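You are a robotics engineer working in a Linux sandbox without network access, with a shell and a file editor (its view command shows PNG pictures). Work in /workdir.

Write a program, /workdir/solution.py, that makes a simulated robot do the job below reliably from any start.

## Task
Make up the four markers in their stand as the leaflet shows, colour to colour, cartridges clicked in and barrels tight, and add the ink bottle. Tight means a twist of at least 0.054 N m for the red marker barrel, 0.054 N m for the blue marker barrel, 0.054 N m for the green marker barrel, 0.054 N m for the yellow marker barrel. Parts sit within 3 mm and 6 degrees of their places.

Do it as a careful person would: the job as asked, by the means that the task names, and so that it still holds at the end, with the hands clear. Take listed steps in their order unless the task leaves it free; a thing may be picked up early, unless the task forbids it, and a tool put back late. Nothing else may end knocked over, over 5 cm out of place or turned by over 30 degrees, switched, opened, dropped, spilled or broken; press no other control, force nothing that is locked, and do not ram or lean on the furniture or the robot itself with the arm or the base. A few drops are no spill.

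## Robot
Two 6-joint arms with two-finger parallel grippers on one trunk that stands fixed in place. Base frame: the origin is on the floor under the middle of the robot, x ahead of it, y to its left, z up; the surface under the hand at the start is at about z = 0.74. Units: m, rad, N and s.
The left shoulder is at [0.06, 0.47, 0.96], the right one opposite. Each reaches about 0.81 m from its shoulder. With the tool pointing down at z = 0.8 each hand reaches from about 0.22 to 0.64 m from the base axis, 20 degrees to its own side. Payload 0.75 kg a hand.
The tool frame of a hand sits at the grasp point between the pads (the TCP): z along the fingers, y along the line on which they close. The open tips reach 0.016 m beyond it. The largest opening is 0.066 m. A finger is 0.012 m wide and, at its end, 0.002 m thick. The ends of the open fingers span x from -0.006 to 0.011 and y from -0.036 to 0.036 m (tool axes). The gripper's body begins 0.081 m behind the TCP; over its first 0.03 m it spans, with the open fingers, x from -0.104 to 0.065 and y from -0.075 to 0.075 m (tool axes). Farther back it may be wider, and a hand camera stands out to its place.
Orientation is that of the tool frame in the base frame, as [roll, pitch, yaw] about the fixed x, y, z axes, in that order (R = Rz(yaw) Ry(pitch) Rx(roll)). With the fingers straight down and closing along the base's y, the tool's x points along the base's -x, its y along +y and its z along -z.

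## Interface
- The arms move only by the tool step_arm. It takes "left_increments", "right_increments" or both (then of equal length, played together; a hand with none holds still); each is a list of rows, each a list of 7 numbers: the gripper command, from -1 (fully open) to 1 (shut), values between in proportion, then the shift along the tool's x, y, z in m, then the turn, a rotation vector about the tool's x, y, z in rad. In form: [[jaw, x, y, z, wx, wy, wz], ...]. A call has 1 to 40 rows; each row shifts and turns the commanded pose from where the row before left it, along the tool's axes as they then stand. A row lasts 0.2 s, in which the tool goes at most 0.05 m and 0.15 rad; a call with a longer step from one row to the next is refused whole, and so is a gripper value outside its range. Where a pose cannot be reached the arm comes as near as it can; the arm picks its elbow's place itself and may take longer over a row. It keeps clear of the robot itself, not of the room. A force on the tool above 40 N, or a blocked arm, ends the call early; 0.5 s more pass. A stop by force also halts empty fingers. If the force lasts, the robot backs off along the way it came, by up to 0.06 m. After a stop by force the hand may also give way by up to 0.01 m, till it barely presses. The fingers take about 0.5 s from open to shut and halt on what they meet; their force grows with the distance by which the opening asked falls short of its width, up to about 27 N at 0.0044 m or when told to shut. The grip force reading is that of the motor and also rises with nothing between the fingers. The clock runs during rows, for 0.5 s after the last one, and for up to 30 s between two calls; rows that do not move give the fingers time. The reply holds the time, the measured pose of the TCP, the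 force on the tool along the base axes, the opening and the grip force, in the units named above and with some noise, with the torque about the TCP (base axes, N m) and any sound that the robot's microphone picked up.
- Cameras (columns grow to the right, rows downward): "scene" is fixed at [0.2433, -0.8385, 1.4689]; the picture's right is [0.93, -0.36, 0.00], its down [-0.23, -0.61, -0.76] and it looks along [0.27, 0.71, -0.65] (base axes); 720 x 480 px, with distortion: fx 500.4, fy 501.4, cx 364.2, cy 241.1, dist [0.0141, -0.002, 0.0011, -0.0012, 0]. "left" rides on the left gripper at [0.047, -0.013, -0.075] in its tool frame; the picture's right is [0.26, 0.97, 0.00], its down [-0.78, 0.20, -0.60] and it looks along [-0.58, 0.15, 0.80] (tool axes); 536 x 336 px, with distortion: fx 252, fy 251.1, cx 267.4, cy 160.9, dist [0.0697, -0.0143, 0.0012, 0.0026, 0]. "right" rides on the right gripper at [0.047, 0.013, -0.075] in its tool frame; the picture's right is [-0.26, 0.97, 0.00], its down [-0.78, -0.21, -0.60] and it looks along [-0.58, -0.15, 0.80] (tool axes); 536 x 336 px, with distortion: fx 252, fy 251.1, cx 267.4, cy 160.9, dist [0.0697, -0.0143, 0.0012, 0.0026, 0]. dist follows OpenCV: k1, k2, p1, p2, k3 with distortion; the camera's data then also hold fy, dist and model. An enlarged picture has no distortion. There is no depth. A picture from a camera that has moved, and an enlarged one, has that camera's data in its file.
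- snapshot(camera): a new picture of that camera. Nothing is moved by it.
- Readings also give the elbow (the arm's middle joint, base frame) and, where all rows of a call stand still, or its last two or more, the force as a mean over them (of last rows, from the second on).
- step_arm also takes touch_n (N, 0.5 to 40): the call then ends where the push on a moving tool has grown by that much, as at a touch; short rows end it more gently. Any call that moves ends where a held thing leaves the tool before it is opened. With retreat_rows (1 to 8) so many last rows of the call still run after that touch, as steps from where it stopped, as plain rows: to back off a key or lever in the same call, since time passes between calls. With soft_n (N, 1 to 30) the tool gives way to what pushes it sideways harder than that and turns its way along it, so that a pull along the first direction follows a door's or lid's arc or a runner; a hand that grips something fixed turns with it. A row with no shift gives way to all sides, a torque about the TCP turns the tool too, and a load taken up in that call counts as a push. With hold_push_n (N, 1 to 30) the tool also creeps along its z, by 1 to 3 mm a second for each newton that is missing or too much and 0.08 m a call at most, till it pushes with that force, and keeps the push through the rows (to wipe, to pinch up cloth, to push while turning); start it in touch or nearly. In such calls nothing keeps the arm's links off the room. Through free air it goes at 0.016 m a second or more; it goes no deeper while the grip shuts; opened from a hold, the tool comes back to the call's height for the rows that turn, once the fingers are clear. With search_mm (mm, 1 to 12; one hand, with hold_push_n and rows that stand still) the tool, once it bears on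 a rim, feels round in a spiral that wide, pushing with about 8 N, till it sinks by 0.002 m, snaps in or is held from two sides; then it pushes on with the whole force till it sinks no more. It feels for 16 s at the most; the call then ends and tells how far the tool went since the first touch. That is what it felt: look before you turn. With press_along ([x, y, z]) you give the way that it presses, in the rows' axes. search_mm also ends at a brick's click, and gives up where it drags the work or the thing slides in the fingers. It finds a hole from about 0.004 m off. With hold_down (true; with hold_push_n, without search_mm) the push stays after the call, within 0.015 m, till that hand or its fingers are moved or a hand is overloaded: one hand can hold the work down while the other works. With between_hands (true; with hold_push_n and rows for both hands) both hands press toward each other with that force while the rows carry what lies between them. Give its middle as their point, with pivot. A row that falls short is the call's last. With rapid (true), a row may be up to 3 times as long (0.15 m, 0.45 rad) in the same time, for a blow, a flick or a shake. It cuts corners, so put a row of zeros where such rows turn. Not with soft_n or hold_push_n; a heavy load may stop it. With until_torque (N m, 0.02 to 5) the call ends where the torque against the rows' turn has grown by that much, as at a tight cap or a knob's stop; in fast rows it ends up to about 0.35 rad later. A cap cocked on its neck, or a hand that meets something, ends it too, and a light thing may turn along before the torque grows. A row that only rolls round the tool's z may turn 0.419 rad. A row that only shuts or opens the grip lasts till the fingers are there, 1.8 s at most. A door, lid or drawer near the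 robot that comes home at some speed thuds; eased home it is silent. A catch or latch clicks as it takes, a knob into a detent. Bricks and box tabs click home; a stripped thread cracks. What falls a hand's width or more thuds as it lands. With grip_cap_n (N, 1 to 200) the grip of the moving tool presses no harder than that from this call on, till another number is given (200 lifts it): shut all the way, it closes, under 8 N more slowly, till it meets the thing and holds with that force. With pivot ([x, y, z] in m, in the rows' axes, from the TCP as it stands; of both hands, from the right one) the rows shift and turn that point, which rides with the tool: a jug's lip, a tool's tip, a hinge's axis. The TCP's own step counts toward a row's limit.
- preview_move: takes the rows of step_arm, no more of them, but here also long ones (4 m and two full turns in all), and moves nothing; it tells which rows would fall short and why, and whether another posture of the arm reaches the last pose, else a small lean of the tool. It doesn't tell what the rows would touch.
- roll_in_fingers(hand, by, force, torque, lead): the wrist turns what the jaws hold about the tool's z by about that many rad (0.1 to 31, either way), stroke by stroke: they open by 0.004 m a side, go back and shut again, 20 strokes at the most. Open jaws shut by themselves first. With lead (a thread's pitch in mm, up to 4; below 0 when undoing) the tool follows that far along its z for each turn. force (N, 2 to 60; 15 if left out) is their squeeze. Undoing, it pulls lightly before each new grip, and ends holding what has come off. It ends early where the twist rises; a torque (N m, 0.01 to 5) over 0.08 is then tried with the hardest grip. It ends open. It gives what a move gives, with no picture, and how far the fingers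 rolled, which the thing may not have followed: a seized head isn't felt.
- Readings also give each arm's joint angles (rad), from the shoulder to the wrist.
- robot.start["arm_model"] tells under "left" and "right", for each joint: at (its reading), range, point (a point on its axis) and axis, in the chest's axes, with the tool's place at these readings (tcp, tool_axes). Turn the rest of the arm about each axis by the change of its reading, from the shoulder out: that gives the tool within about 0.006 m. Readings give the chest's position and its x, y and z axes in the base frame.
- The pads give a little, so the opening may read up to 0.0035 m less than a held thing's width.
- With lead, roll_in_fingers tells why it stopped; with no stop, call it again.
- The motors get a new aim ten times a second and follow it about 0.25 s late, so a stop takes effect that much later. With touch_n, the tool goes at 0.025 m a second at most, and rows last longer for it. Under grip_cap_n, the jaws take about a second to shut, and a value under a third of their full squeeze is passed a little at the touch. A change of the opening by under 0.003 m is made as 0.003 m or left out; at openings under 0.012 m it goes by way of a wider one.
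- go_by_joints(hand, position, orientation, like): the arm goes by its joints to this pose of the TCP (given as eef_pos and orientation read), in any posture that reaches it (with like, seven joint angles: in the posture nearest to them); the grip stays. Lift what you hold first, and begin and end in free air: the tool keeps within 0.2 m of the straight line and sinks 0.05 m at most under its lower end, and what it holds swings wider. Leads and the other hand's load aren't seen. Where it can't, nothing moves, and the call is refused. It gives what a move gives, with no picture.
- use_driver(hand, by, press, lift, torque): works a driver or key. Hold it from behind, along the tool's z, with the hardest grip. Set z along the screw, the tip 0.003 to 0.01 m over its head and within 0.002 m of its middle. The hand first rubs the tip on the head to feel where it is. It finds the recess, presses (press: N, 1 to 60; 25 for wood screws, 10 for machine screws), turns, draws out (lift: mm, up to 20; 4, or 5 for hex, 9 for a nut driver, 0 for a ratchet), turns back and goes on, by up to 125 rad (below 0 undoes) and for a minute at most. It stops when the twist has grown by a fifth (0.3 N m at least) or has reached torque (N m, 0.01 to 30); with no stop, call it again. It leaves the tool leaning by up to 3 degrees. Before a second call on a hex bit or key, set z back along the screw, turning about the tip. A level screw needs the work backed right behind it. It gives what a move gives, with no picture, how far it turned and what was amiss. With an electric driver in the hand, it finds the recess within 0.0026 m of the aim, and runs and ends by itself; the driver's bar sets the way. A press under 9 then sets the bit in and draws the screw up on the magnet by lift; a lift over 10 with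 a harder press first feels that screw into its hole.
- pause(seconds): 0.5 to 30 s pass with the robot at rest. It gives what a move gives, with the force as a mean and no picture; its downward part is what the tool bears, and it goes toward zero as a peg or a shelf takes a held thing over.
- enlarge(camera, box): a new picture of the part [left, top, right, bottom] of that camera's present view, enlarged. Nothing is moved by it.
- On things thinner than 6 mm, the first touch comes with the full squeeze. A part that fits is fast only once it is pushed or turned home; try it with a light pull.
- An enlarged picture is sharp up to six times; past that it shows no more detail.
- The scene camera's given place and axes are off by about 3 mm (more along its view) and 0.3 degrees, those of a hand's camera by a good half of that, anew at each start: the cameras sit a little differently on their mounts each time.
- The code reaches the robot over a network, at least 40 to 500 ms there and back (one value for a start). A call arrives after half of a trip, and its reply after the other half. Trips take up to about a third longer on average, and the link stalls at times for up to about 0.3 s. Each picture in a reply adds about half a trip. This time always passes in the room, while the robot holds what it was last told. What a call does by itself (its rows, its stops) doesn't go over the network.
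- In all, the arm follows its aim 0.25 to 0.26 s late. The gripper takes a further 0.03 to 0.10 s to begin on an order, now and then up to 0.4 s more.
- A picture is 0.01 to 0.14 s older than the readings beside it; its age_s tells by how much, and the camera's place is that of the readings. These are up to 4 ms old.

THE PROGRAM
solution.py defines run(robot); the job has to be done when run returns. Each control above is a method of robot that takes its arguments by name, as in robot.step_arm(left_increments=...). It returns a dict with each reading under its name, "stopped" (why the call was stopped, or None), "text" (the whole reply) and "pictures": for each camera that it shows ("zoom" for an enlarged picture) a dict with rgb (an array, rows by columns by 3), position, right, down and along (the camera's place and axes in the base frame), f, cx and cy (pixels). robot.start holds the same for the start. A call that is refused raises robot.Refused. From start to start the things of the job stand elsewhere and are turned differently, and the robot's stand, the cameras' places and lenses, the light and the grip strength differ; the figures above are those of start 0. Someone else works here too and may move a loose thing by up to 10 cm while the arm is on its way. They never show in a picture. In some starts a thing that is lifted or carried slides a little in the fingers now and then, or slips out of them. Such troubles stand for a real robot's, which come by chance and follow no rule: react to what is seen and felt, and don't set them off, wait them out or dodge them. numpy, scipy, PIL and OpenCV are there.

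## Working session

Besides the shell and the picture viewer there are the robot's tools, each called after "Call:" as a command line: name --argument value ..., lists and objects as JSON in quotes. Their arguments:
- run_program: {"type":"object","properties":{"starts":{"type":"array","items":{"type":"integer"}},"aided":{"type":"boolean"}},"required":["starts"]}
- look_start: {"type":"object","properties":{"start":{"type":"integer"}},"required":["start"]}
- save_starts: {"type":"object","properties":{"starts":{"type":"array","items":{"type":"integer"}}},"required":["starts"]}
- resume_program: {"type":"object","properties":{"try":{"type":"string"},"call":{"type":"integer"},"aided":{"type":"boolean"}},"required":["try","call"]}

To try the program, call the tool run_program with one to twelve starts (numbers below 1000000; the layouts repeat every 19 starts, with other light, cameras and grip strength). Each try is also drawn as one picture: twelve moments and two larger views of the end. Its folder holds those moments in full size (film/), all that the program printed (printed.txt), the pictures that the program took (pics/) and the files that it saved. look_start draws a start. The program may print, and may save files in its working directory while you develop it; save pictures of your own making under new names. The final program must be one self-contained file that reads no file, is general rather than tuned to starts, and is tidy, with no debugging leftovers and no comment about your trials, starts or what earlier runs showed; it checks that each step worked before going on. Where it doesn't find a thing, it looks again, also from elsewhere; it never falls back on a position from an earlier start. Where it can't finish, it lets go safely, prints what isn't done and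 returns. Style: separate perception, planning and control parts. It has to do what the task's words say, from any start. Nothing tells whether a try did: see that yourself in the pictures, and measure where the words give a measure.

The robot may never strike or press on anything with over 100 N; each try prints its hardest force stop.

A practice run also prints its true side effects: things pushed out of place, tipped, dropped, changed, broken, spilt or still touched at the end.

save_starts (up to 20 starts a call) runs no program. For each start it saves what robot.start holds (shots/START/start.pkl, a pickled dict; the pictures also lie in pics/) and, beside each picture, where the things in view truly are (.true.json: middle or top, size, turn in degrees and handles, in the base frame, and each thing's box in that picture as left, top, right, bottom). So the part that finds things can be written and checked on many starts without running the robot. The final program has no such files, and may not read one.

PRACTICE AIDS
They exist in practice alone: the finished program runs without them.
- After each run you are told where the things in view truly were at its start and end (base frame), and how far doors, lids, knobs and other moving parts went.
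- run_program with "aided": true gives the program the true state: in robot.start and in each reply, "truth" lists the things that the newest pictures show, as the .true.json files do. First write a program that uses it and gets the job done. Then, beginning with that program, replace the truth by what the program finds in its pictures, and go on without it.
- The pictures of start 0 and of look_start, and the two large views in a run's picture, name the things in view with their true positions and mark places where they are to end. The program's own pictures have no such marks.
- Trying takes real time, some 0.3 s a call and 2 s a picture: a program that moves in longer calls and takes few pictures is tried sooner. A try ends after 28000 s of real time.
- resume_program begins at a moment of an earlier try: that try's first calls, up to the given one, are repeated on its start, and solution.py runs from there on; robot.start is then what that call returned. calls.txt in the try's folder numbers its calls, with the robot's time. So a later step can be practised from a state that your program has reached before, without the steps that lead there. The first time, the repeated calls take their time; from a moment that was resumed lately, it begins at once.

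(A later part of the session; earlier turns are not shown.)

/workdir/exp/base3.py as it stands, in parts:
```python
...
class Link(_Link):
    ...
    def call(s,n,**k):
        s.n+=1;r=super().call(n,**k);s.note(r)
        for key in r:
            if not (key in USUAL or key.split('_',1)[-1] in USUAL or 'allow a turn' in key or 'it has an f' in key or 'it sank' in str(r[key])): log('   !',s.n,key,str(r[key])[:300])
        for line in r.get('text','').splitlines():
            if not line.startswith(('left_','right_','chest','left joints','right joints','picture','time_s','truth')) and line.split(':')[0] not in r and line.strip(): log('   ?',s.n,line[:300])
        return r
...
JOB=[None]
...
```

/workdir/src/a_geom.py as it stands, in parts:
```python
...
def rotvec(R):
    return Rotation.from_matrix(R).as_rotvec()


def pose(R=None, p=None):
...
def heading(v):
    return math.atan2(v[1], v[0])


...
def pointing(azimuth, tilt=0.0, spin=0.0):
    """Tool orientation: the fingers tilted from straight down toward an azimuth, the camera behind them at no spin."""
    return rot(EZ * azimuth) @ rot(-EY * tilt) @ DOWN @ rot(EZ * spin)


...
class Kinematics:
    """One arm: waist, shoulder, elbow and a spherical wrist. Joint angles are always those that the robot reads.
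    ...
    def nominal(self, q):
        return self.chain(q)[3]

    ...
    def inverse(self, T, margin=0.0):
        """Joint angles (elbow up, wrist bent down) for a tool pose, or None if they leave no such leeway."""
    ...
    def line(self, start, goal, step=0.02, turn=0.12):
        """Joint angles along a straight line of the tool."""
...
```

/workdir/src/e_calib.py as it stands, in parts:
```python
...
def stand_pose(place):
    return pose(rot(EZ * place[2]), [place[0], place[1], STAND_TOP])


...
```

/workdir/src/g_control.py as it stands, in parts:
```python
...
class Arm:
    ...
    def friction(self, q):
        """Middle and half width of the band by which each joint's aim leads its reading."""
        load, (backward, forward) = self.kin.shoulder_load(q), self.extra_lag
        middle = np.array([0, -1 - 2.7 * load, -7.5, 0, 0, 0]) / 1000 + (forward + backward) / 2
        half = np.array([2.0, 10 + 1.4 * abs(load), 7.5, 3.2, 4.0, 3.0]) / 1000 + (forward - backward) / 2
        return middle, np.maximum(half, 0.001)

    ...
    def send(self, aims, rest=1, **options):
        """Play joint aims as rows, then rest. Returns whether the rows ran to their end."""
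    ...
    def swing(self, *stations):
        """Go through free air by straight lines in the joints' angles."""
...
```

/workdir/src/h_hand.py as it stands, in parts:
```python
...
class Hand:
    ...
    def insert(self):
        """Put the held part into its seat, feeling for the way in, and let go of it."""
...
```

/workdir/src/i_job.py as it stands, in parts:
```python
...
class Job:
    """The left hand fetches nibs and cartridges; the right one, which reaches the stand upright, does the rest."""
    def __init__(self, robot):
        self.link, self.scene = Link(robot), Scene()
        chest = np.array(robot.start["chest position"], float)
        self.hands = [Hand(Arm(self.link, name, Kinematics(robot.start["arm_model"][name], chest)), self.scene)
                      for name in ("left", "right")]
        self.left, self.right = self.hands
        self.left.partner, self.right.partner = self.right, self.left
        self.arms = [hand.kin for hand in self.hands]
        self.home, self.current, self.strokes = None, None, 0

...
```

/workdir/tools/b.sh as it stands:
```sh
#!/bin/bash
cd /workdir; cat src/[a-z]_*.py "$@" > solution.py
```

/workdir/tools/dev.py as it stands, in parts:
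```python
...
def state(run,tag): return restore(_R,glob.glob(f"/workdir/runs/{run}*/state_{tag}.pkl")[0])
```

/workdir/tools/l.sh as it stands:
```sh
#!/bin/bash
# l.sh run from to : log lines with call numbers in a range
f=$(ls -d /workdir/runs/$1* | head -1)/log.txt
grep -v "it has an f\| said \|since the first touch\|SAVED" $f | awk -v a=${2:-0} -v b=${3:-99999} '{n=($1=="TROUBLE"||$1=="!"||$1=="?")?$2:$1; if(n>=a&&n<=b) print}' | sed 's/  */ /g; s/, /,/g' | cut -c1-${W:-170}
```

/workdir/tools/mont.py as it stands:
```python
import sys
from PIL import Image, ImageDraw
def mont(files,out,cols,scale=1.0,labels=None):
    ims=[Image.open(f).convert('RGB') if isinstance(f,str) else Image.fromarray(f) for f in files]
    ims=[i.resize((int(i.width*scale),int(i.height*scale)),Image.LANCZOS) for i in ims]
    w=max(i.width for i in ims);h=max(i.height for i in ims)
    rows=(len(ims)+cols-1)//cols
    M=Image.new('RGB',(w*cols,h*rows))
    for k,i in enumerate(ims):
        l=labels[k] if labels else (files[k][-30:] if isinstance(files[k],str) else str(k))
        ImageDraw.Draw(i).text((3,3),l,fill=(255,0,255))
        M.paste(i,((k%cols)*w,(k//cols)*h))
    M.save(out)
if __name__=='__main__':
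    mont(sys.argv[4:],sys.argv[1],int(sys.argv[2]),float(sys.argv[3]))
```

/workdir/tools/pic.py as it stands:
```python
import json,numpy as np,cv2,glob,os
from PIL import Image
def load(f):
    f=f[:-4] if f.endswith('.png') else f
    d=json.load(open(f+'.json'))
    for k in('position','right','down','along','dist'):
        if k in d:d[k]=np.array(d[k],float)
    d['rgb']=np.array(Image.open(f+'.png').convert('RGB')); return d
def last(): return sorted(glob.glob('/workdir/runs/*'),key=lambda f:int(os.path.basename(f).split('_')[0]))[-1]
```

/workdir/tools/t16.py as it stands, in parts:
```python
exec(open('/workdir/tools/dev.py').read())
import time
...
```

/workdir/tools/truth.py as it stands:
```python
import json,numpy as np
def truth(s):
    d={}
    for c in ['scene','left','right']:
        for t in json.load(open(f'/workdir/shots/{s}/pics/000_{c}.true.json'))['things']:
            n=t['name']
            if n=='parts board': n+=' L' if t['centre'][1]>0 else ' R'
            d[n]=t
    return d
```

```bash
cd /workdir && f(){ tools/l.sh $@ | grep -v " lower " | sed 's/ lag.*//' | tr '\n' ';' | cut -c1-3800; echo; echo; }; f 040_start11 175 346; f 040_start12 300 470
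```

```text
 175 held v37 ([0.4,-0.5,-2.4,-0.7,-0.4,-0.1],0.81,104) ([0.445,-0.067,0.817],-149.0,0); 177 stand v38 ([-0.4,0.5,0.5,-0.0,-0.1,0.1],1.0,97) ; 177 align r [-0.0,-0.4,-0.4]; 182 align r [-0.8,0.0,-2.5]; 186 align r [-2.3,0.5,-5.9]; 188 press r [-2.7,0.1,11.6]; 192 align r [-0.2,0.3,-3.6]; 192 align r [-0.2,0.3,0.4]; 196 press r [0.9,0.8,11.4]; 203 align r [-0.5,-0.5,-6.9]; 207 align r [0.6,2.1,-2.9]; 210 press r [-0.5,-1.3,8.9]; 211 press r [-0.7,-1.4,8.6]; 217 align r [0.4,-0.0,-2.7]; 220 press r [-0.9,0.6,9.1]; 221 press r [-1.5,0.3,8.2]; 228 align r [1.0,-0.7,-1.1]; 230 press r [1.6,0.1,17.2]; 234 align r [0.1,-0.2,1.1]; 239 align r [-0.1,-0.4,-2.5]; 243 press r [-0.4,-0.6,7.2]; 244 press r [0.0,-0.6,6.6]; 251 align r [-0.3,-0.3,-5.5]; 254 press r [0.8,1.0,10.9];TROUBLE 257 trouble the red nib unit didn't go in ['advance','deliver','insert']; 262 locate v39 ([-0.0,-0.9,-0.1,-1.4,-0.2,0.1],0.99,328) (([0.356,-0.12,0.76],-148.0,0),array([ 0.3593,-0.118 ,-2.5709])); 264 stand v40 ([0.2,0.4,0.7,-0.0,0.0,-0.1],0.99,108) ; 266 held v41 ([-2.0,0.4,0.6,0.5,2.4,-0.1],0.8,97) ([0.445,-0.067,0.822],-149.0,3); 268 stand v42 ([-0.3,0.3,0.3,0.0,-0.1,0.0],1.0,96) ; 272 align r [-1.0,-0.8,-1.8]; 277 align r [-1.3,-0.8,-2.8]; 278 align r [0.4,0.3,1.6]; 280 press r [-2.8,-2.0,12.6]; 281 press r [-3.4,-2.0,11.7]; 285 align r [-0.1,-0.0,-3.0]; 285 align r [-0.1,-0.0,1.0]; 289 press r [0.3,-0.2,11.5]; 296 align r [-1.0,-0.3,-2.2]; 299 press r [-0.2,-1.4,7.9]; 300 press r [-0.3,-1.4,6.5]; 307 align r [-0.8,0.5,-6.9]; 309 press r [-1.3,-0.1,8.8]; 310 press r [-1.1,-0.1,8.2]; 317 align r [1.5,-0.2,-1.4];TROUBLE 317 trouble the red nib unit didn't go in ['advance','deliver','insert']; 322 locate v43 ([-0.0,-0.6,-0.3,-1.5,-0.2,0.1],0.99,337) (([0.356,-0.12,0.76],-148.0,0),array([ 0.3594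,-0.1181,-2.5709])); 324 stand v44 ([0.1,0.4,0.6,0.1,-0.2,-0.2],1.0,139) ; 326 held v45 ([-4.9,-0.2,-1.6,-0.3,6.3,0.1],0.83,81) ([0.448,-0.068,0.817],-149.0,7); 328 stand v46 ([0.1,0.3,0.6,0.0,-0.1,0.1],1.0,91) ; 331 align r [-0.3,0.3,-1.1]; 333 align r [0.1,0.1,-2.1]; 333 align r [0.1,0.1,1.9]; 338 press r [-0.6,0.1,2.9]; 339 press r [-0.3,0.2,1.1]; 340 press r [-0.3,0.2,0.8]; 345 stand v47 ([-0.1,-0.3,0.2,0.1,-0.1,-0.1],0.99,263) ; 346 seat v48 ([-0.2,-0.3,-0.4,-0.3,-1.2,0.2],0.8,76) ([-0.1,1.4,-0.5],0.0,0);346 done red nib unit ([-0.1,1.4,-0.5],0.0,0) 556.9 cpu 41;


 300 align l [-0.8,0.0,-0.3]; 304 align l [1.7,-0.6,-2.3]; 306 press l [-1.1,0.7,11.1]; 307 press l [-2.7,3.5,7.3]; 308 press l [-2.7,3.6,7.2]; 315 align l [0.6,-0.3,-4.0]; 319 align l [-1.0,1.9,-3.6]; 322 press l [-0.8,1.4,11.9]; 329 align l [-1.1,-0.1,-5.8]; 332 align l [0.1,-0.1,-1.7]; 335 press l [-0.2,-0.6,11.3]; 342 align l [-0.8,-0.7,-1.9]; 346 align l [-0.4,0.4,-1.3]; 348 press l [-0.5,1.8,10.8]; 349 press l [-1.4,4.2,7.9]; 350 press l [-2.3,5.2,7.2]; 356 align l [0.2,-0.2,2.0]; 361 align l [0.7,0.8,-3.0]; 363 press l [-0.8,2.8,11.8]; 364 press l [-1.3,3.5,11.7]; 371 align l [0.9,-0.2,-5.7]; 375 align l [-1.2,-0.3,-3.4]; 377 press l [-1.9,1.4,11.6]; 378 press l [-2.9,2.6,11.5]; 381 align l [-0.4,0.6,3.6];TROUBLE 381 trouble the yellow nib unit didn't go in ['advance','deliver','insert']; 387 locate v56 ([0.0,1.9,0.2,1.3,0.3,0.2],0.99,313) (([0.435,-0.126,0.76],31.0,0),array([ 0.4304,-0.1254,0.5442])); 390 stand v57 ([0.5,-1.4,-1.1,-0.0,-0.1,-0.0],0.98,159) ; 392 held v58 ([-0.4,-2.4,1.3,-3.2,0.5,-0.9],0.8,112) ([0.479,-0.099,0.822],-150.0,5); 394 stand v59 ([-0.5,-0.2,-0.7,-0.1,-0.0,0.0],0.98,162) ; 398 align l [-0.1,-0.5,0.6]; 401 align l [0.2,0.4,-0.0]; 401 align l [0.2,0.4,4.0]; 406 press l [-1.5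,2.1,6.2]; 407 press l [-1.6,2.0,6.1]; 414 align l [-1.0,-0.9,-4.2]; 418 align l [-0.7,-0.7,-0.2]; 420 press l [0.1,1.3,17.5]; 428 align l [0.1,-0.2,-8.8]; 432 align l [0.1,-0.4,-5.3]; 434 press l [-1.4,1.6,7.0]; 435 press l [-1.7,1.8,6.9]; 442 align l [-0.6,-0.7,-1.8]; 446 align l [0.1,-0.9,1.1]; 450 press l [0.3,1.1,11.1]; 457 align l [-1.2,0.1,-6.6]; 459 press l [-3.0,1.6,7.0]; 460 press l [-3.2,1.8,6.8]; 463 align l [2.3,-0.9,-1.3];TROUBLE 463 trouble the yellow nib unit didn't go in ['advance','deliver','insert']; 468 locate v60 ([-0.0,2.0,0.4,1.1,0.4,0.3],1.0,318) (([0.435,-0.125,0.76],31.0,0),array([ 0.4301,-0.1251,0.5482]));
```

```bash
cd /workdir && cat src/a_geom.py | sed -n 95,255p
```

```text
    return math.atan2(v[1], v[0])


def flat(angle):
    return np.array([math.cos(angle), math.sin(angle), 0.0])


def ring(count, start=0.0):
    """Level directions, evenly spread."""
    angles = start + np.arange(count) * 2 * math.pi / count
    return np.column_stack([np.cos(angles), np.sin(angles), np.zeros(count)])


def angle_between(a, b):
    return math.acos(np.clip(unit(a) @ unit(b), -1, 1))


def pointing(azimuth, tilt=0.0, spin=0.0):
    """Tool orientation: the fingers tilted from straight down toward an azimuth, the camera behind them at no spin."""
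    return rot(EZ * azimuth) @ rot(-EY * tilt) @ DOWN @ rot(EZ * spin)


class View:
    """One picture with its camera; `frame` is the camera's pose (x right, y down, z along)."""

    def __init__(self, picture):
        axes = np.array([picture["right"], picture["down"], picture["along"]], float).T
        u, _, vt = np.linalg.svd(axes)
        self.frame = pose(u @ vt, picture["position"])
        self.focal = np.array([picture["f"], picture.get("fy", picture["f"])], float)
        self.centre = np.array([picture["cx"], picture["cy"]], float)
        self.dist = np.array(picture.get("dist", np.zeros(5)), float)
        self.rgb = np.asarray(picture["rgb"])[..., :3].astype(np.float32)
        self.size = np.array(self.rgb.shape[1::-1])
        self.hidden = np.zeros(self.rgb.shape[:2], np.float32)
        self.white = self.tool = self.joints = None
        self.maps = {}

    def project(self, points):
        """Pixels of points given in the camera's own axes."""
        depth = np.maximum(points[..., 2], 1e-3)
        x, y = points[..., 0] / depth, points[..., 1] / depth
        k1, k2, p1, p2, _ = self.dist
        r2 = np.minimum(x * x + y * y, 2.5)
        gain = 1 + k1 * r2 + k2 * r2 * r2
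        xd = x * gain + 2 * p1 * x * y + p2 * (r2 + 2 * x * x)
        yd = y * gain + p1 * (r2 + 2 * y * y) + 2 * p2 * x * y
        return np.stack([xd, yd], -1) * self.focal + self.centre

    def pixels(self, points):
        """Pixels of points given in the frame that `frame` is given in."""
        return self.project(apply(inv(self.frame), points))

    def rays(self, pixels):
        K = np.array([[self.focal[0], 0, self.centre[0]], [0, self.focal[1], self.centre[1]], [0, 0, 1]])
        pixels = np.asarray(pixels, float)
        xy = cv2.undistortPoints(pixels.reshape(-1, 1, 2), K, self.dist).reshape(-1, 2)
        rays = unit(np.column_stack([xy, np.ones(len(xy))])) @ self.frame[:3, :3].T
        return rays.reshape(pixels.shape[:-1] + (3,))

    def on_plane(self, pixels, height, normal=EZ):
        """Where the pixels' rays meet a plane whose normal points to the camera's side."""
        rays, origin = self.rays(pixels), self.frame[:3, 3]
        return origin + rays * ((height - origin @ normal) / np.minimum(rays @ normal, -1e-3))[..., None]

    def inside(self, pixels, margin=0.0):
        return np.all((pixels >= margin) & (pixels <= self.size - 1 - margin), axis=-1)

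    def sample(self, pixels, image=None):
        image = self.rgb if image is None else image
        pixels = np.asarray(pixels, np.float32)
        grid = pixels.reshape(-1, 1, 2) if pixels.ndim == 2 else pixels
        values = cv2.remap(image, grid[..., 0], grid[..., 1], cv2.INTER_LINEAR, borderMode=cv2.BORDER_REPLICATE)
        return values.reshape(pixels.shape[:-1] + image.shape[2:])


class Kinematics:
    """One arm: waist, shoulder, elbow and a spherical wrist. Joint angles are always those that the robot reads.

    `nominal` is the tool's pose as the robot believes it; `forward` and `inverse` deal in true poses, given the
    errors of the joints' zeros, of the arm's base and of the hand's seat on the wrist.
    """

    def __init__(self, model, chest):
        used = [0, 1, 3, 4, 5, 6]
        at = np.array(model["at"])[used]
        points = np.array(model["point"])[used] + chest
        self.limits = np.array(model["range"])[used]
        self.sense = float(np.sign(model["axis"][0][2]))
        self.shoulder = points[1]
        upper = points[2] - points[1]
        self.upper = norm(upper)
        self.fore = norm(points[4] - points[2])
        self.hand = norm(np.array(model["tcp"]) + chest - points[4])
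        self.crank = math.atan2(upper @ flat(self.sense * at[0]), upper[2]) - at[1]
        self.set_errors(np.zeros(18))

    def set_errors(self, errors):
        self.errors, self.zero_error = errors, errors[:6]
        self.base = pose(p=self.shoulder) @ twist(errors[6:12]) @ pose(p=-self.shoulder)
        self.seat = twist(errors[12:])

    def chain(self, q):
        """Elbow, wrist, the six joint axes and the tool's pose of a faultless arm."""
        s = self.sense
        waist = rot(EZ * s * q[0])
        elbow = self.shoulder + waist @ rot(EY * (q[1] + self.crank)) @ EZ * self.upper
        forearm = waist @ rot(EY * (q[1] + q[2]))
        wrist = elbow + forearm[:, 2] * self.fore
        rolled = forearm @ rot(EZ * s * q[3])
        R = rolled @ rot(EY * q[4]) @ rot(EZ * s * q[5])
        axes = np.array([s * EZ, waist[:, 1], waist[:, 1], s * forearm[:, 2], rolled[:, 1], s * R[:, 2]])
        return elbow, wrist, axes, pose(R, wrist + R[:, 2] * self.hand)

    def nominal(self, q):
        return self.chain(q)[3]

    def forward(self, q):
        return self.base @ self.nominal(q + self.zero_error) @ self.seat

    def jacobian(self, q, point=(0.0, 0.0, 0.0), true=True):
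        elbow, wrist, axes, T = self.chain(q + self.zero_error * true)
        pivots = np.array([self.shoulder, self.shoulder, elbow, wrist, wrist, wrist])
        return np.vstack([np.cross(axes, apply(T, point) - pivots).T, axes.T])

    def shoulder_load(self, q):
        """Torque of the arm's weight about the shoulder, in N m."""
        elbow, wrist, axes, T = self.chain(q)
        moment = 0.93 * (elbow - self.shoulder) + 0.77 * (wrist - self.shoulder) + 0.32 * (T[:3, 3] - self.shoulder)
        return float(np.cross(moment, -9.81 * EZ) @ axes[1])

    def inverse(self, T, margin=0.0):
        """Joint angles (elbow up, wrist bent down) for a tool pose, or None if they leave no such leeway."""
        s, T = self.sense, inv(self.base) @ T @ inv(self.seat)
        d = T[:3, 3] - T[:3, 2] * self.hand - self.shoulder
        bend = (d @ d - self.upper ** 2 - self.fore ** 2) / (2 * self.upper * self.fore)
        if abs(bend) > 1:
            return None
        bend = math.acos(bend)
        lean = math.atan2(math.hypot(d[0], d[1]), d[2]) - math.atan2(
            self.fore * math.sin(bend), self.upper + self.fore * math.cos(bend))
        W = (rot(EZ * heading(d)) @ rot(EY * (lean + bend))).T @ T[:3, :3]
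        q = np.array([s * heading(d), lean - self.crank, bend + self.crank, s * math.atan2(W[1, 2], W[0, 2]),
                      math.acos(np.clip(W[2, 2], -1, 1)), s * math.atan2(W[2, 1], -W[2, 0])]) - self.zero_error
        return q if self.leeway(q) > margin else None

    def leeway(self, q):
        """How far the joints are from their ends, from a stretched elbow and from a straight wrist."""
        least = q + np.minimum(self.zero_error, 0)
        return min(*(q - self.limits[:, 0] - 0.03), *(self.limits[:, 1] - 0.03 - q),
                   0.5 * (least[2] - self.crank - 0.15), least[4] - 0.15)

    def line(self, start, goal, step=0.02, turn=0.12):
        """Joint angles along a straight line of the tool."""
        move, spin = goal[:3, 3] - start[:3, 3], rotvec(start[:3, :3].T @ goal[:3, :3])
        count = max(1, math.ceil(max(norm(move) / step, norm(spin) / turn)))
        path = [self.inverse(pose(start[:3, :3] @ rot(spin * k / count), start[:3, 3] + move * k / count), -0.02)
                for k in range(1, count + 1)]
        if any(q is None for q in path):
            raise Trouble("a pose is out of reach")
        return path
```

```bash
cd /workdir && cat > exp/h1.py <<'E'
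def run(robot):
    job=JOB[0]=Job(robot);out=[]
    job.scene.stand=stand_pose([.5,0,0])
    h=job.right;a=h.arm
    for P,tilt,spin in (([.44,-.08,.93],0,0.5),([.34,-.2,.93],0.3,-1.),([.55,-.1,.93],.6,0.)):
        q=h.kin.inverse(pose(pointing(heading(np.array(P)-h.kin.shoulder),tilt,spin),P))
        a.swing(q-0.05,q);rec=[]
        unit_=np.array([1,3,2,1.5,1.5,1.5])/1000
        def step(n,rest=1):
            a.send([a.aim+n*unit_],rest);rec.append((a.link.state['time_s'],a.aim.copy(),a.joints))
        step(0)
        for n in [1]*6+[0,0]+[-1]*20+[0]+[-.3]*6+[2]*12+[.3]*6+[0]: step(n)
        out.append((q,a.friction(q),rec))
    pickle.dump(out,open('stairs.pkl','wb'))
E
tools/b.sh exp/base3.py exp/h1.py
```

```text
(no output)
```

Call:
run_program --starts '[11,12]' --aided true

```text
start 11: the program ran to its end; ended at 177 s after 169 calls; force stops 0; side effects: none; picture: runs/041_start11/film.png
truly, at the start (base frame, m): marker stand middle [0.55, -0.042, 0.76], turned -110.0 degrees; red nib unit middle [0.371, 0.232, 0.756], turned -160.0 degrees; blue nib unit middle [0.377, 0.322, 0.756], turned -16.0 degrees; green nib unit middle [0.403, 0.269, 0.756], turned 11.0 degrees; yellow nib unit middle [0.322, 0.25, 0.756], turned -128.0 degrees; ink bottle middle [0.493, -0.334, 0.779], turned -173.0 degrees; red ink cartridge middle [0.506, 0.221, 0.779], turned -91.0 degrees; red marker barrel middle [0.441, -0.372, 0.789], turned -88.0 degrees; blue ink cartridge middle [0.508, 0.337, 0.779], turned -91.0 degrees; blue marker barrel middle [0.437, -0.282, 0.789], turned -88.0 degrees; green ink cartridge middle [0.505, 0.163, 0.779], turned -91.0 degrees; green marker barrel middle [0.352, -0.286, 0.789], turned -88.0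 degrees; yellow ink cartridge middle [0.507, 0.279, 0.779], turned -91.0 degrees; yellow marker barrel middle [0.356, -0.376, 0.789], turned -88.0 degrees; parts board middle [0.452, 0.253, 0.753], turned -91.0 degrees
truly, at the end (base frame, m): marker stand middle [0.55, -0.042, 0.76], turned -110.0 degrees; red nib unit middle [0.371, 0.232, 0.756], turned -160.0 degrees; blue nib unit middle [0.377, 0.322, 0.756], turned -16.0 degrees; green nib unit middle [0.403, 0.269, 0.756], turned 11.0 degrees; yellow nib unit middle [0.322, 0.25, 0.756], turned -128.0 degrees; ink bottle middle [0.493, -0.334, 0.779], turned -173.0 degrees; red ink cartridge middle [0.506, 0.221, 0.779], turned -91.0 degrees; red marker barrel middle [0.441, -0.372, 0.789], turned -88.0 degrees; blue ink cartridge middle [0.508, 0.337, 0.779], turned -91.0 degrees; blue marker barrel middle [0.437, -0.282, 0.789], turned -88.0 degrees; green ink cartridge middle [0.505, 0.163, 0.779], turned -91.0 degrees; green marker barrel middle [0.352, -0.286, 0.789], turned -88.0 degrees; yellow ink cartridge middle [0.507, 0.279, 0.779], turned -91.0 degrees; yellow marker barrel middle [0.356, -0.376, 0.789], turned -88.0 degrees; marker set leaflet middle [0.791, -0.033, 0.873], turned -93.0 degrees; parts board middle [0.455, -0.352, 0.752], turned -88.0 degrees

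start 12: the program ran to its end; ended at 186 s after 169 calls; force stops 0; side effects: none; picture: runs/041_start12/film.png
truly, at the start (base frame, m): marker stand middle [0.587, -0.179, 0.76], turned 99.0 degrees; red nib unit middle [0.338, 0.095, 0.756], turned -58.0 degrees; blue nib unit middle [0.385, 0.093, 0.756], turned 179.0 degrees; green nib unit middle [0.417, 0.173, 0.756], turned 154.0 degrees; yellow nib unit middle [0.262, 0.179, 0.748], turned -18.0 degrees; ink bottle middle [0.524, -0.494, 0.779], turned 29.0 degrees; red ink cartridge middle [0.509, 0.123, 0.779], turned -92.0 degrees; red marker barrel middle [0.458, -0.525, 0.789], turned -82.0 degrees; blue ink cartridge middle [0.513, 0.238, 0.779], turned -92.0 degrees; blue marker barrel middle [0.446, -0.436, 0.789], turned -82.0 degrees; green ink cartridge middle [0.507, 0.065, 0.779], turned -92.0 degrees; green marker barrel middle [0.362, -0.447, 0.789], turned -82.0 degrees; yellow ink cartridge middle [0.511, 0.18, 0.779], turned -92.0 degrees; yellow marker barrel middle [0.374, -0.536, 0.789], turned -82.0 degrees; parts board middle [0.455, 0.155, 0.753], turned -92.0 degrees; parts board middle [0.471, -0.503, 0.752], turned -82.0 degrees
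truly, at the end (base frame, m): marker stand middle [0.587, -0.179, 0.76], turned 99.0 degrees; red nib unit middle [0.338, 0.095, 0.756], turned -58.0 degrees; blue nib unit middle [0.385, 0.093, 0.756], turned 179.0 degrees; green nib unit middle [0.417, 0.173, 0.756], turned 154.0 degrees; yellow nib unit middle [0.262, 0.179, 0.748], turned -18.0 degrees; red ink cartridge middle [0.509, 0.123, 0.779], turned -92.0 degrees; red marker barrel middle [0.458, -0.525, 0.789], turned -82.0 degrees; blue ink cartridge middle [0.513, 0.238, 0.779], turned -92.0 degrees; blue marker barrel middle [0.446, -0.436, 0.789], turned -82.0 degrees; green ink cartridge middle [0.507, 0.065, 0.779], turned -92.0 degrees; green marker barrel middle [0.362, -0.447, 0.789], turned -82.0 degrees; yellow ink cartridge middle [0.511, 0.18, 0.779], turned -92.0 degrees; yellow marker barrel middle [0.374, -0.536, 0.789], turned -82.0 degrees; marker set leaflet middle [0.809, -0.168, 0.873], turned -87.0 degrees; parts board middle [0.455, 0.155, 0.753], turned -92.0 degrees; parts board middle [0.471, -0.503, 0.752], turned -82.0 degrees
```

```bash
cd /workdir && cat > /tmp/p.py <<'E'
import pickle,numpy as np,cv2
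im=np.full((6*170,6*250,3),255,np.uint8);r=0
for s in (11,12):
    for q,fr,rec in pickle.load(open(f'runs/041_start{s}/stairs.pkl','rb')):
        A=np.array([x[1] for x in rec]);Q=np.array([x[2] for x in rec]);A0=(A-Q[0])*1000;Q0=(Q-Q[0])*1000;lag=(A-Q)*1000
        for j in range(6):
            lo,hi=lag[:,j].min()-1,lag[:,j].max()+1
            P=np.column_stack([j*250+10+230*(Q0[:,j]-Q0[:,j].min())/(np.ptp(Q0[:,j])+.1),r*170+160-140*(lag[:,j]-lo)/(hi-lo)]).astype(int)
            for k,p in enumerate(P):
                c=(0,0,255) if k<9 else (255,0,0) if k<36 else (0,150,0);cv2.circle(im,tuple(map(int,p)),2,c,-1)
                if k: cv2.line(im,tuple(map(int,P[k-1])),tuple(map(int,p)),c,1)
            cv2.putText(im,f'j{j+1} lag {lo+1:.1f}..{hi-1:.1f} m({(fr[0][j]-fr[1][j])*1000:.0f},{(fr[0][j]+fr[1][j])*1000:.0f}) dq{np.ptp(Q0[:,j]):.0f}',(j*250+2,r*170+12),0,.38,(0,0,0),1)
        r+=1
cv2.imwrite('v/a.png',im)
E
python3 /tmp/p.py
```

```text
(no output)
```

View /workdir/v/a.png

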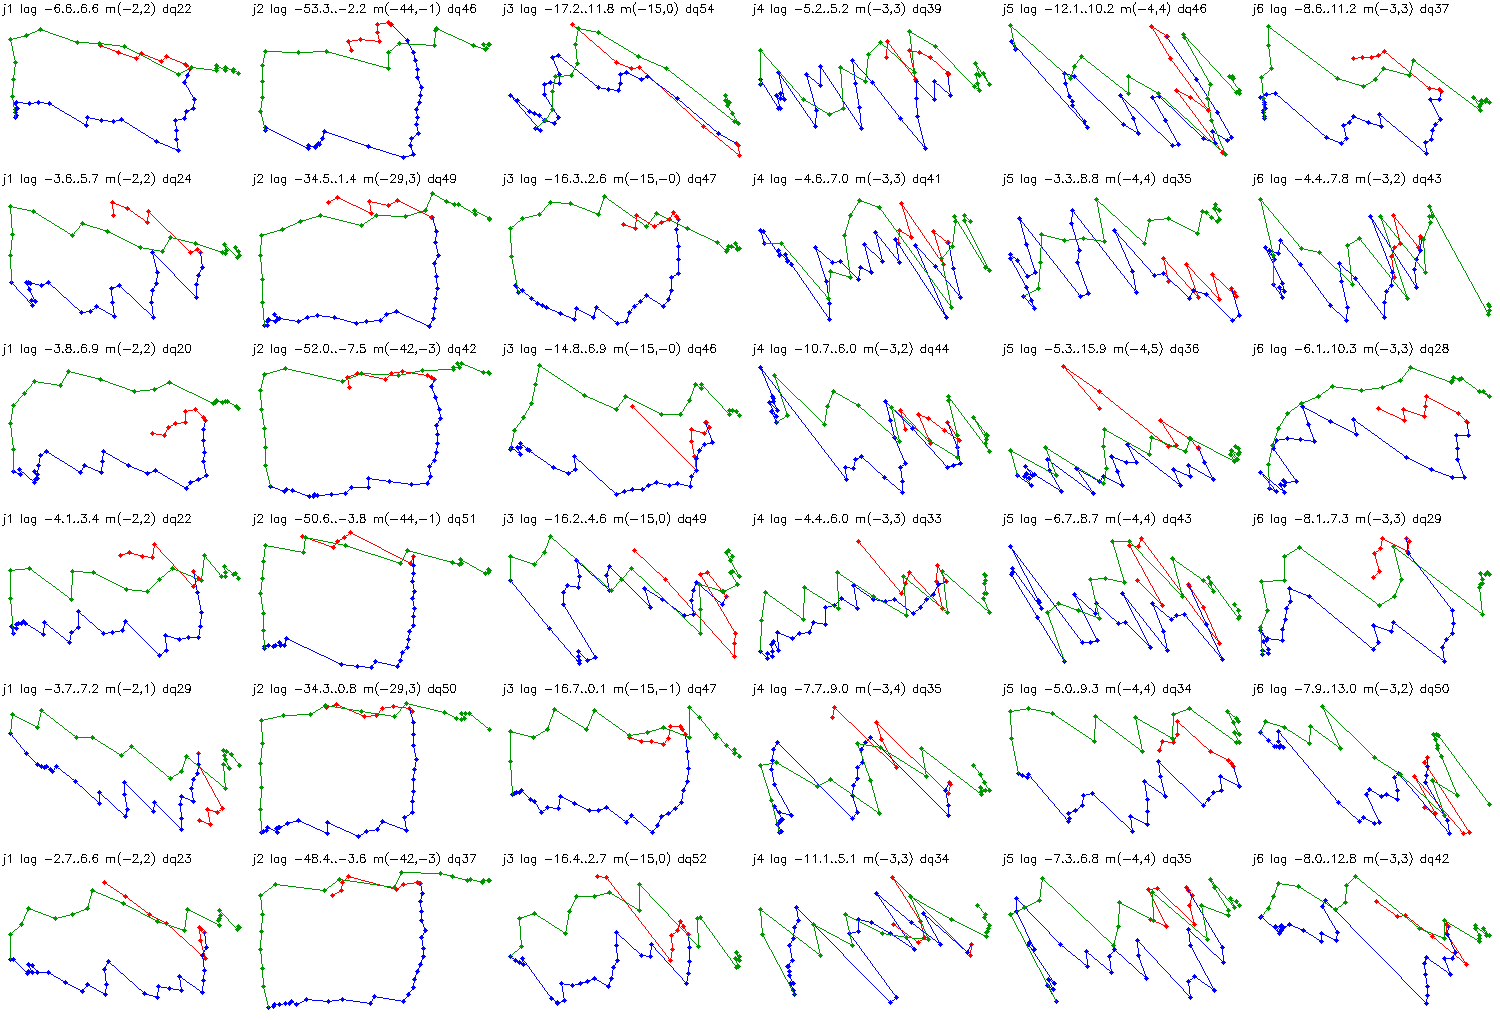

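```bash
cd /workdir && cat > /tmp/p.py <<'E'
exec(open('/workdir/tools/dev.py').read())
st=pickle.load(open('/workdir/shots/11/start.pkl','rb'));K=Kinematics(st['arm_model']['right'],np.array([0,0,.96]))
im=np.full((6*170,1500,3),255,np.uint8);r=0
for s in (11,12):
    for q,fr,rec in pickle.load(open(f'runs/041_start{s}/stairs.pkl','rb')):
        E=np.array([np.r_[(K.nominal(x[2])[:3,3]-K.nominal(x[1])[:3,3]),rotvec(K.nominal(x[2])[:3,:3]@K.nominal(x[1])[:3,:3].T)] for x in rec])*1000
        for j in range(6):
            sc=7 if j<2 else 3.5 if j==2 else 2.5
            P=np.column_stack([j*250+10+np.arange(len(E))*4.2,r*170+90-sc*(E[:,j]-E[:,j].mean())]).astype(int)
            for k,p in enumerate(P):
                c=(0,0,255) if k<9 else (255,0,0) if k<36 else (0,150,0);cv2.circle(im,tuple(map(int,p)),2,c,-1)
                if k: cv2.line(im,tuple(map(int,P[k-1])),tuple(map(int,p)),c,1)
            cv2.putText(im,f'{["x","y","z","rx","ry","rz"][j]} {E[:,j].min():.1f}..{E[:,j].max():.1f}',(j*250+2,r*170+12),0,.38,(0,0,0),1)
        r+=1
cv2.imwrite('v/a.png',im)
E
python3 /tmp/p.py
```

```text
(no output)
```

View /workdir/v/a.png

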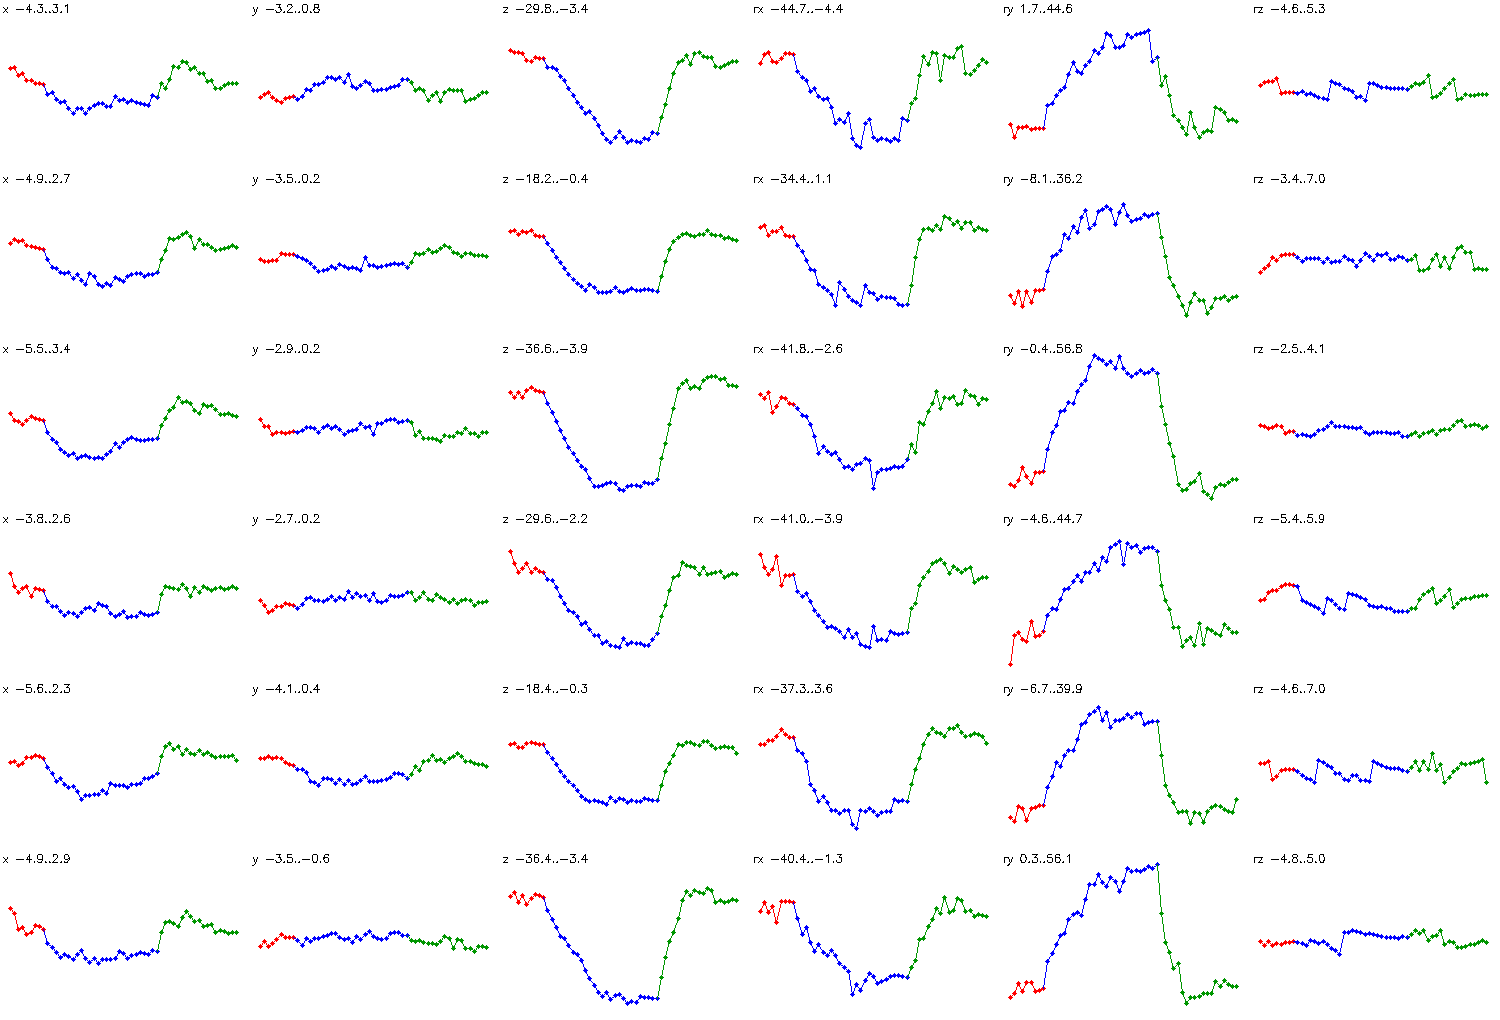

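```bash
cd /workdir && cat > exp/h1.py <<'E'
def run(robot):
    job=JOB[0]=Job(robot);out=[]
    job.scene.stand=stand_pose([.5,0,0])
    h=job.right;a=h.arm;P=[.44,-.08,.93]
    q=h.kin.inverse(pose(pointing(heading(np.array(P)-h.kin.shoulder),0.1,0.5),P))
    e6=np.eye(6)[5]
    for mode in range(6):
        a.swing(q-0.05,q);rec=[]
        unit_=np.array([0,0,0,1.5,1.5,0])/1000
        def step(n):
            aim=a.aim+n*unit_
            if mode==0: a.send([aim],1)
            if mode==1: a.send([aim+0.03*e6,aim],1)
            if mode==2: a.send([aim+0.13*e6,aim],1)
            if mode==3: a.send([aim],5)
            if mode==4:
                T=a.kin.nominal(aim)
                a.link.call("go_by_joints",hand=a.name,position=T[:3,3].tolist(),like=np.insert(aim,2,0).tolist(),orientation=Rotation.from_matrix(T[:3,:3]).as_euler("xyz").tolist());a.aim=aim
            if mode==5: a.send([aim+0.13*e6,aim],0)
            rec.append((a.link.state['time_s'],a.aim.copy(),a.joints))
        for n in [0,0]+[1]*12+[-1]*14+[0]: step(n)
        out.append((q,a.friction(q),rec))
    pickle.dump(out,open('stairs.pkl','wb'))
E
tools/b.sh exp/base3.py exp/h1.py; cat > /tmp/p.py <<'E'
exec(open('/workdir/tools/dev.py').read())
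D=pickle.load(open(sorted(glob.glob('runs/*/stairs.pkl'))[-1],'rb'))
im=np.full((len(D)*150,1500,3),255,np.uint8)
for r,(q,fr,rec) in enumerate(D):
    A=np.array([x[1] for x in rec]);Q=np.array([x[2] for x in rec])
    for j in range(6):
        for E,c in (((A-A[0])*1000,(200,200,200)),((Q-Q[0])*1000,(255,0,0))):
            P=np.column_stack([j*250+10+np.arange(len(E))*8,r*150+110-4*E[:,j]]).astype(int)
            for k,p in enumerate(P):
                cv2.circle(im,tuple(map(int,p)),2,c,-1)
                if k: cv2.line(im,tuple(map(int,P[k-1])),tuple(map(int,p)),c,1)
        cv2.putText(im,f'mode{r} j{j+1} {(rec[-1][0]-rec[0][0])/(len(rec)-1):.1f}s',(j*250+2,r*150+12),0,.38,(0,0,0),1)
cv2.imwrite('v/a.png',im)
E
```

```text
(no output)
```

Call:
run_program --starts '[11]' --aided true

```text
start 11: the program ran to its end; ended at 218 s after 181 calls; force stops 0; side effects: none; picture: runs/042_start11/film.png
truly, at the start (base frame, m): marker stand middle [0.55, -0.042, 0.76], turned -110.0 degrees; red nib unit middle [0.371, 0.232, 0.756], turned -160.0 degrees; blue nib unit middle [0.377, 0.322, 0.756], turned -16.0 degrees; green nib unit middle [0.403, 0.269, 0.756], turned 11.0 degrees; yellow nib unit middle [0.322, 0.25, 0.756], turned -128.0 degrees; ink bottle middle [0.493, -0.334, 0.779], turned -173.0 degrees; red ink cartridge middle [0.506, 0.221, 0.779], turned -91.0 degrees; red marker barrel middle [0.441, -0.372, 0.789], turned -88.0 degrees; blue ink cartridge middle [0.508, 0.337, 0.779], turned -91.0 degrees; blue marker barrel middle [0.437, -0.282, 0.789], turned -88.0 degrees; green ink cartridge middle [0.505, 0.163, 0.779], turned -91.0 degrees; green marker barrel middle [0.352, -0.286, 0.789], turned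 -88.0 degrees; yellow ink cartridge middle [0.507, 0.279, 0.779], turned -91.0 degrees; yellow marker barrel middle [0.356, -0.376, 0.789], turned -88.0 degrees; parts board middle [0.452, 0.253, 0.753], turned -91.0 degrees
truly, at the end (base frame, m): marker stand middle [0.55, -0.042, 0.76], turned -110.0 degrees; red nib unit middle [0.371, 0.232, 0.756], turned -160.0 degrees; blue nib unit middle [0.377, 0.322, 0.756], turned -16.0 degrees; green nib unit middle [0.403, 0.269, 0.756], turned 11.0 degrees; yellow nib unit middle [0.322, 0.25, 0.756], turned -128.0 degrees; red ink cartridge middle [0.506, 0.221, 0.779], turned -91.0 degrees; red marker barrel middle [0.441, -0.372, 0.789], turned -88.0 degrees; blue ink cartridge middle [0.508, 0.337, 0.779], turned -91.0 degrees; blue marker barrel middle [0.437, -0.282, 0.789], turned -88.0 degrees; green ink cartridge middle [0.505, 0.163, 0.779], turned -91.0 degrees; green marker barrel middle [0.352, -0.286, 0.789], turned -88.0 degrees; yellow ink cartridge middle [0.507, 0.279, 0.779], turned -91.0 degrees; yellow marker barrel middle [0.356, -0.376, 0.789], turned -88.0 degrees; parts board middle [0.455, -0.352, 0.752], turned -88.0 degrees; parts board middle [0.452, 0.253, 0.753], turned -91.0 degrees; marker set leaflet middle [0.791, -0.033, 0.873], turned -93.0 degrees
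```

```bash
cd /workdir && python3 /tmp/p.py
```

```text
(no output)
```

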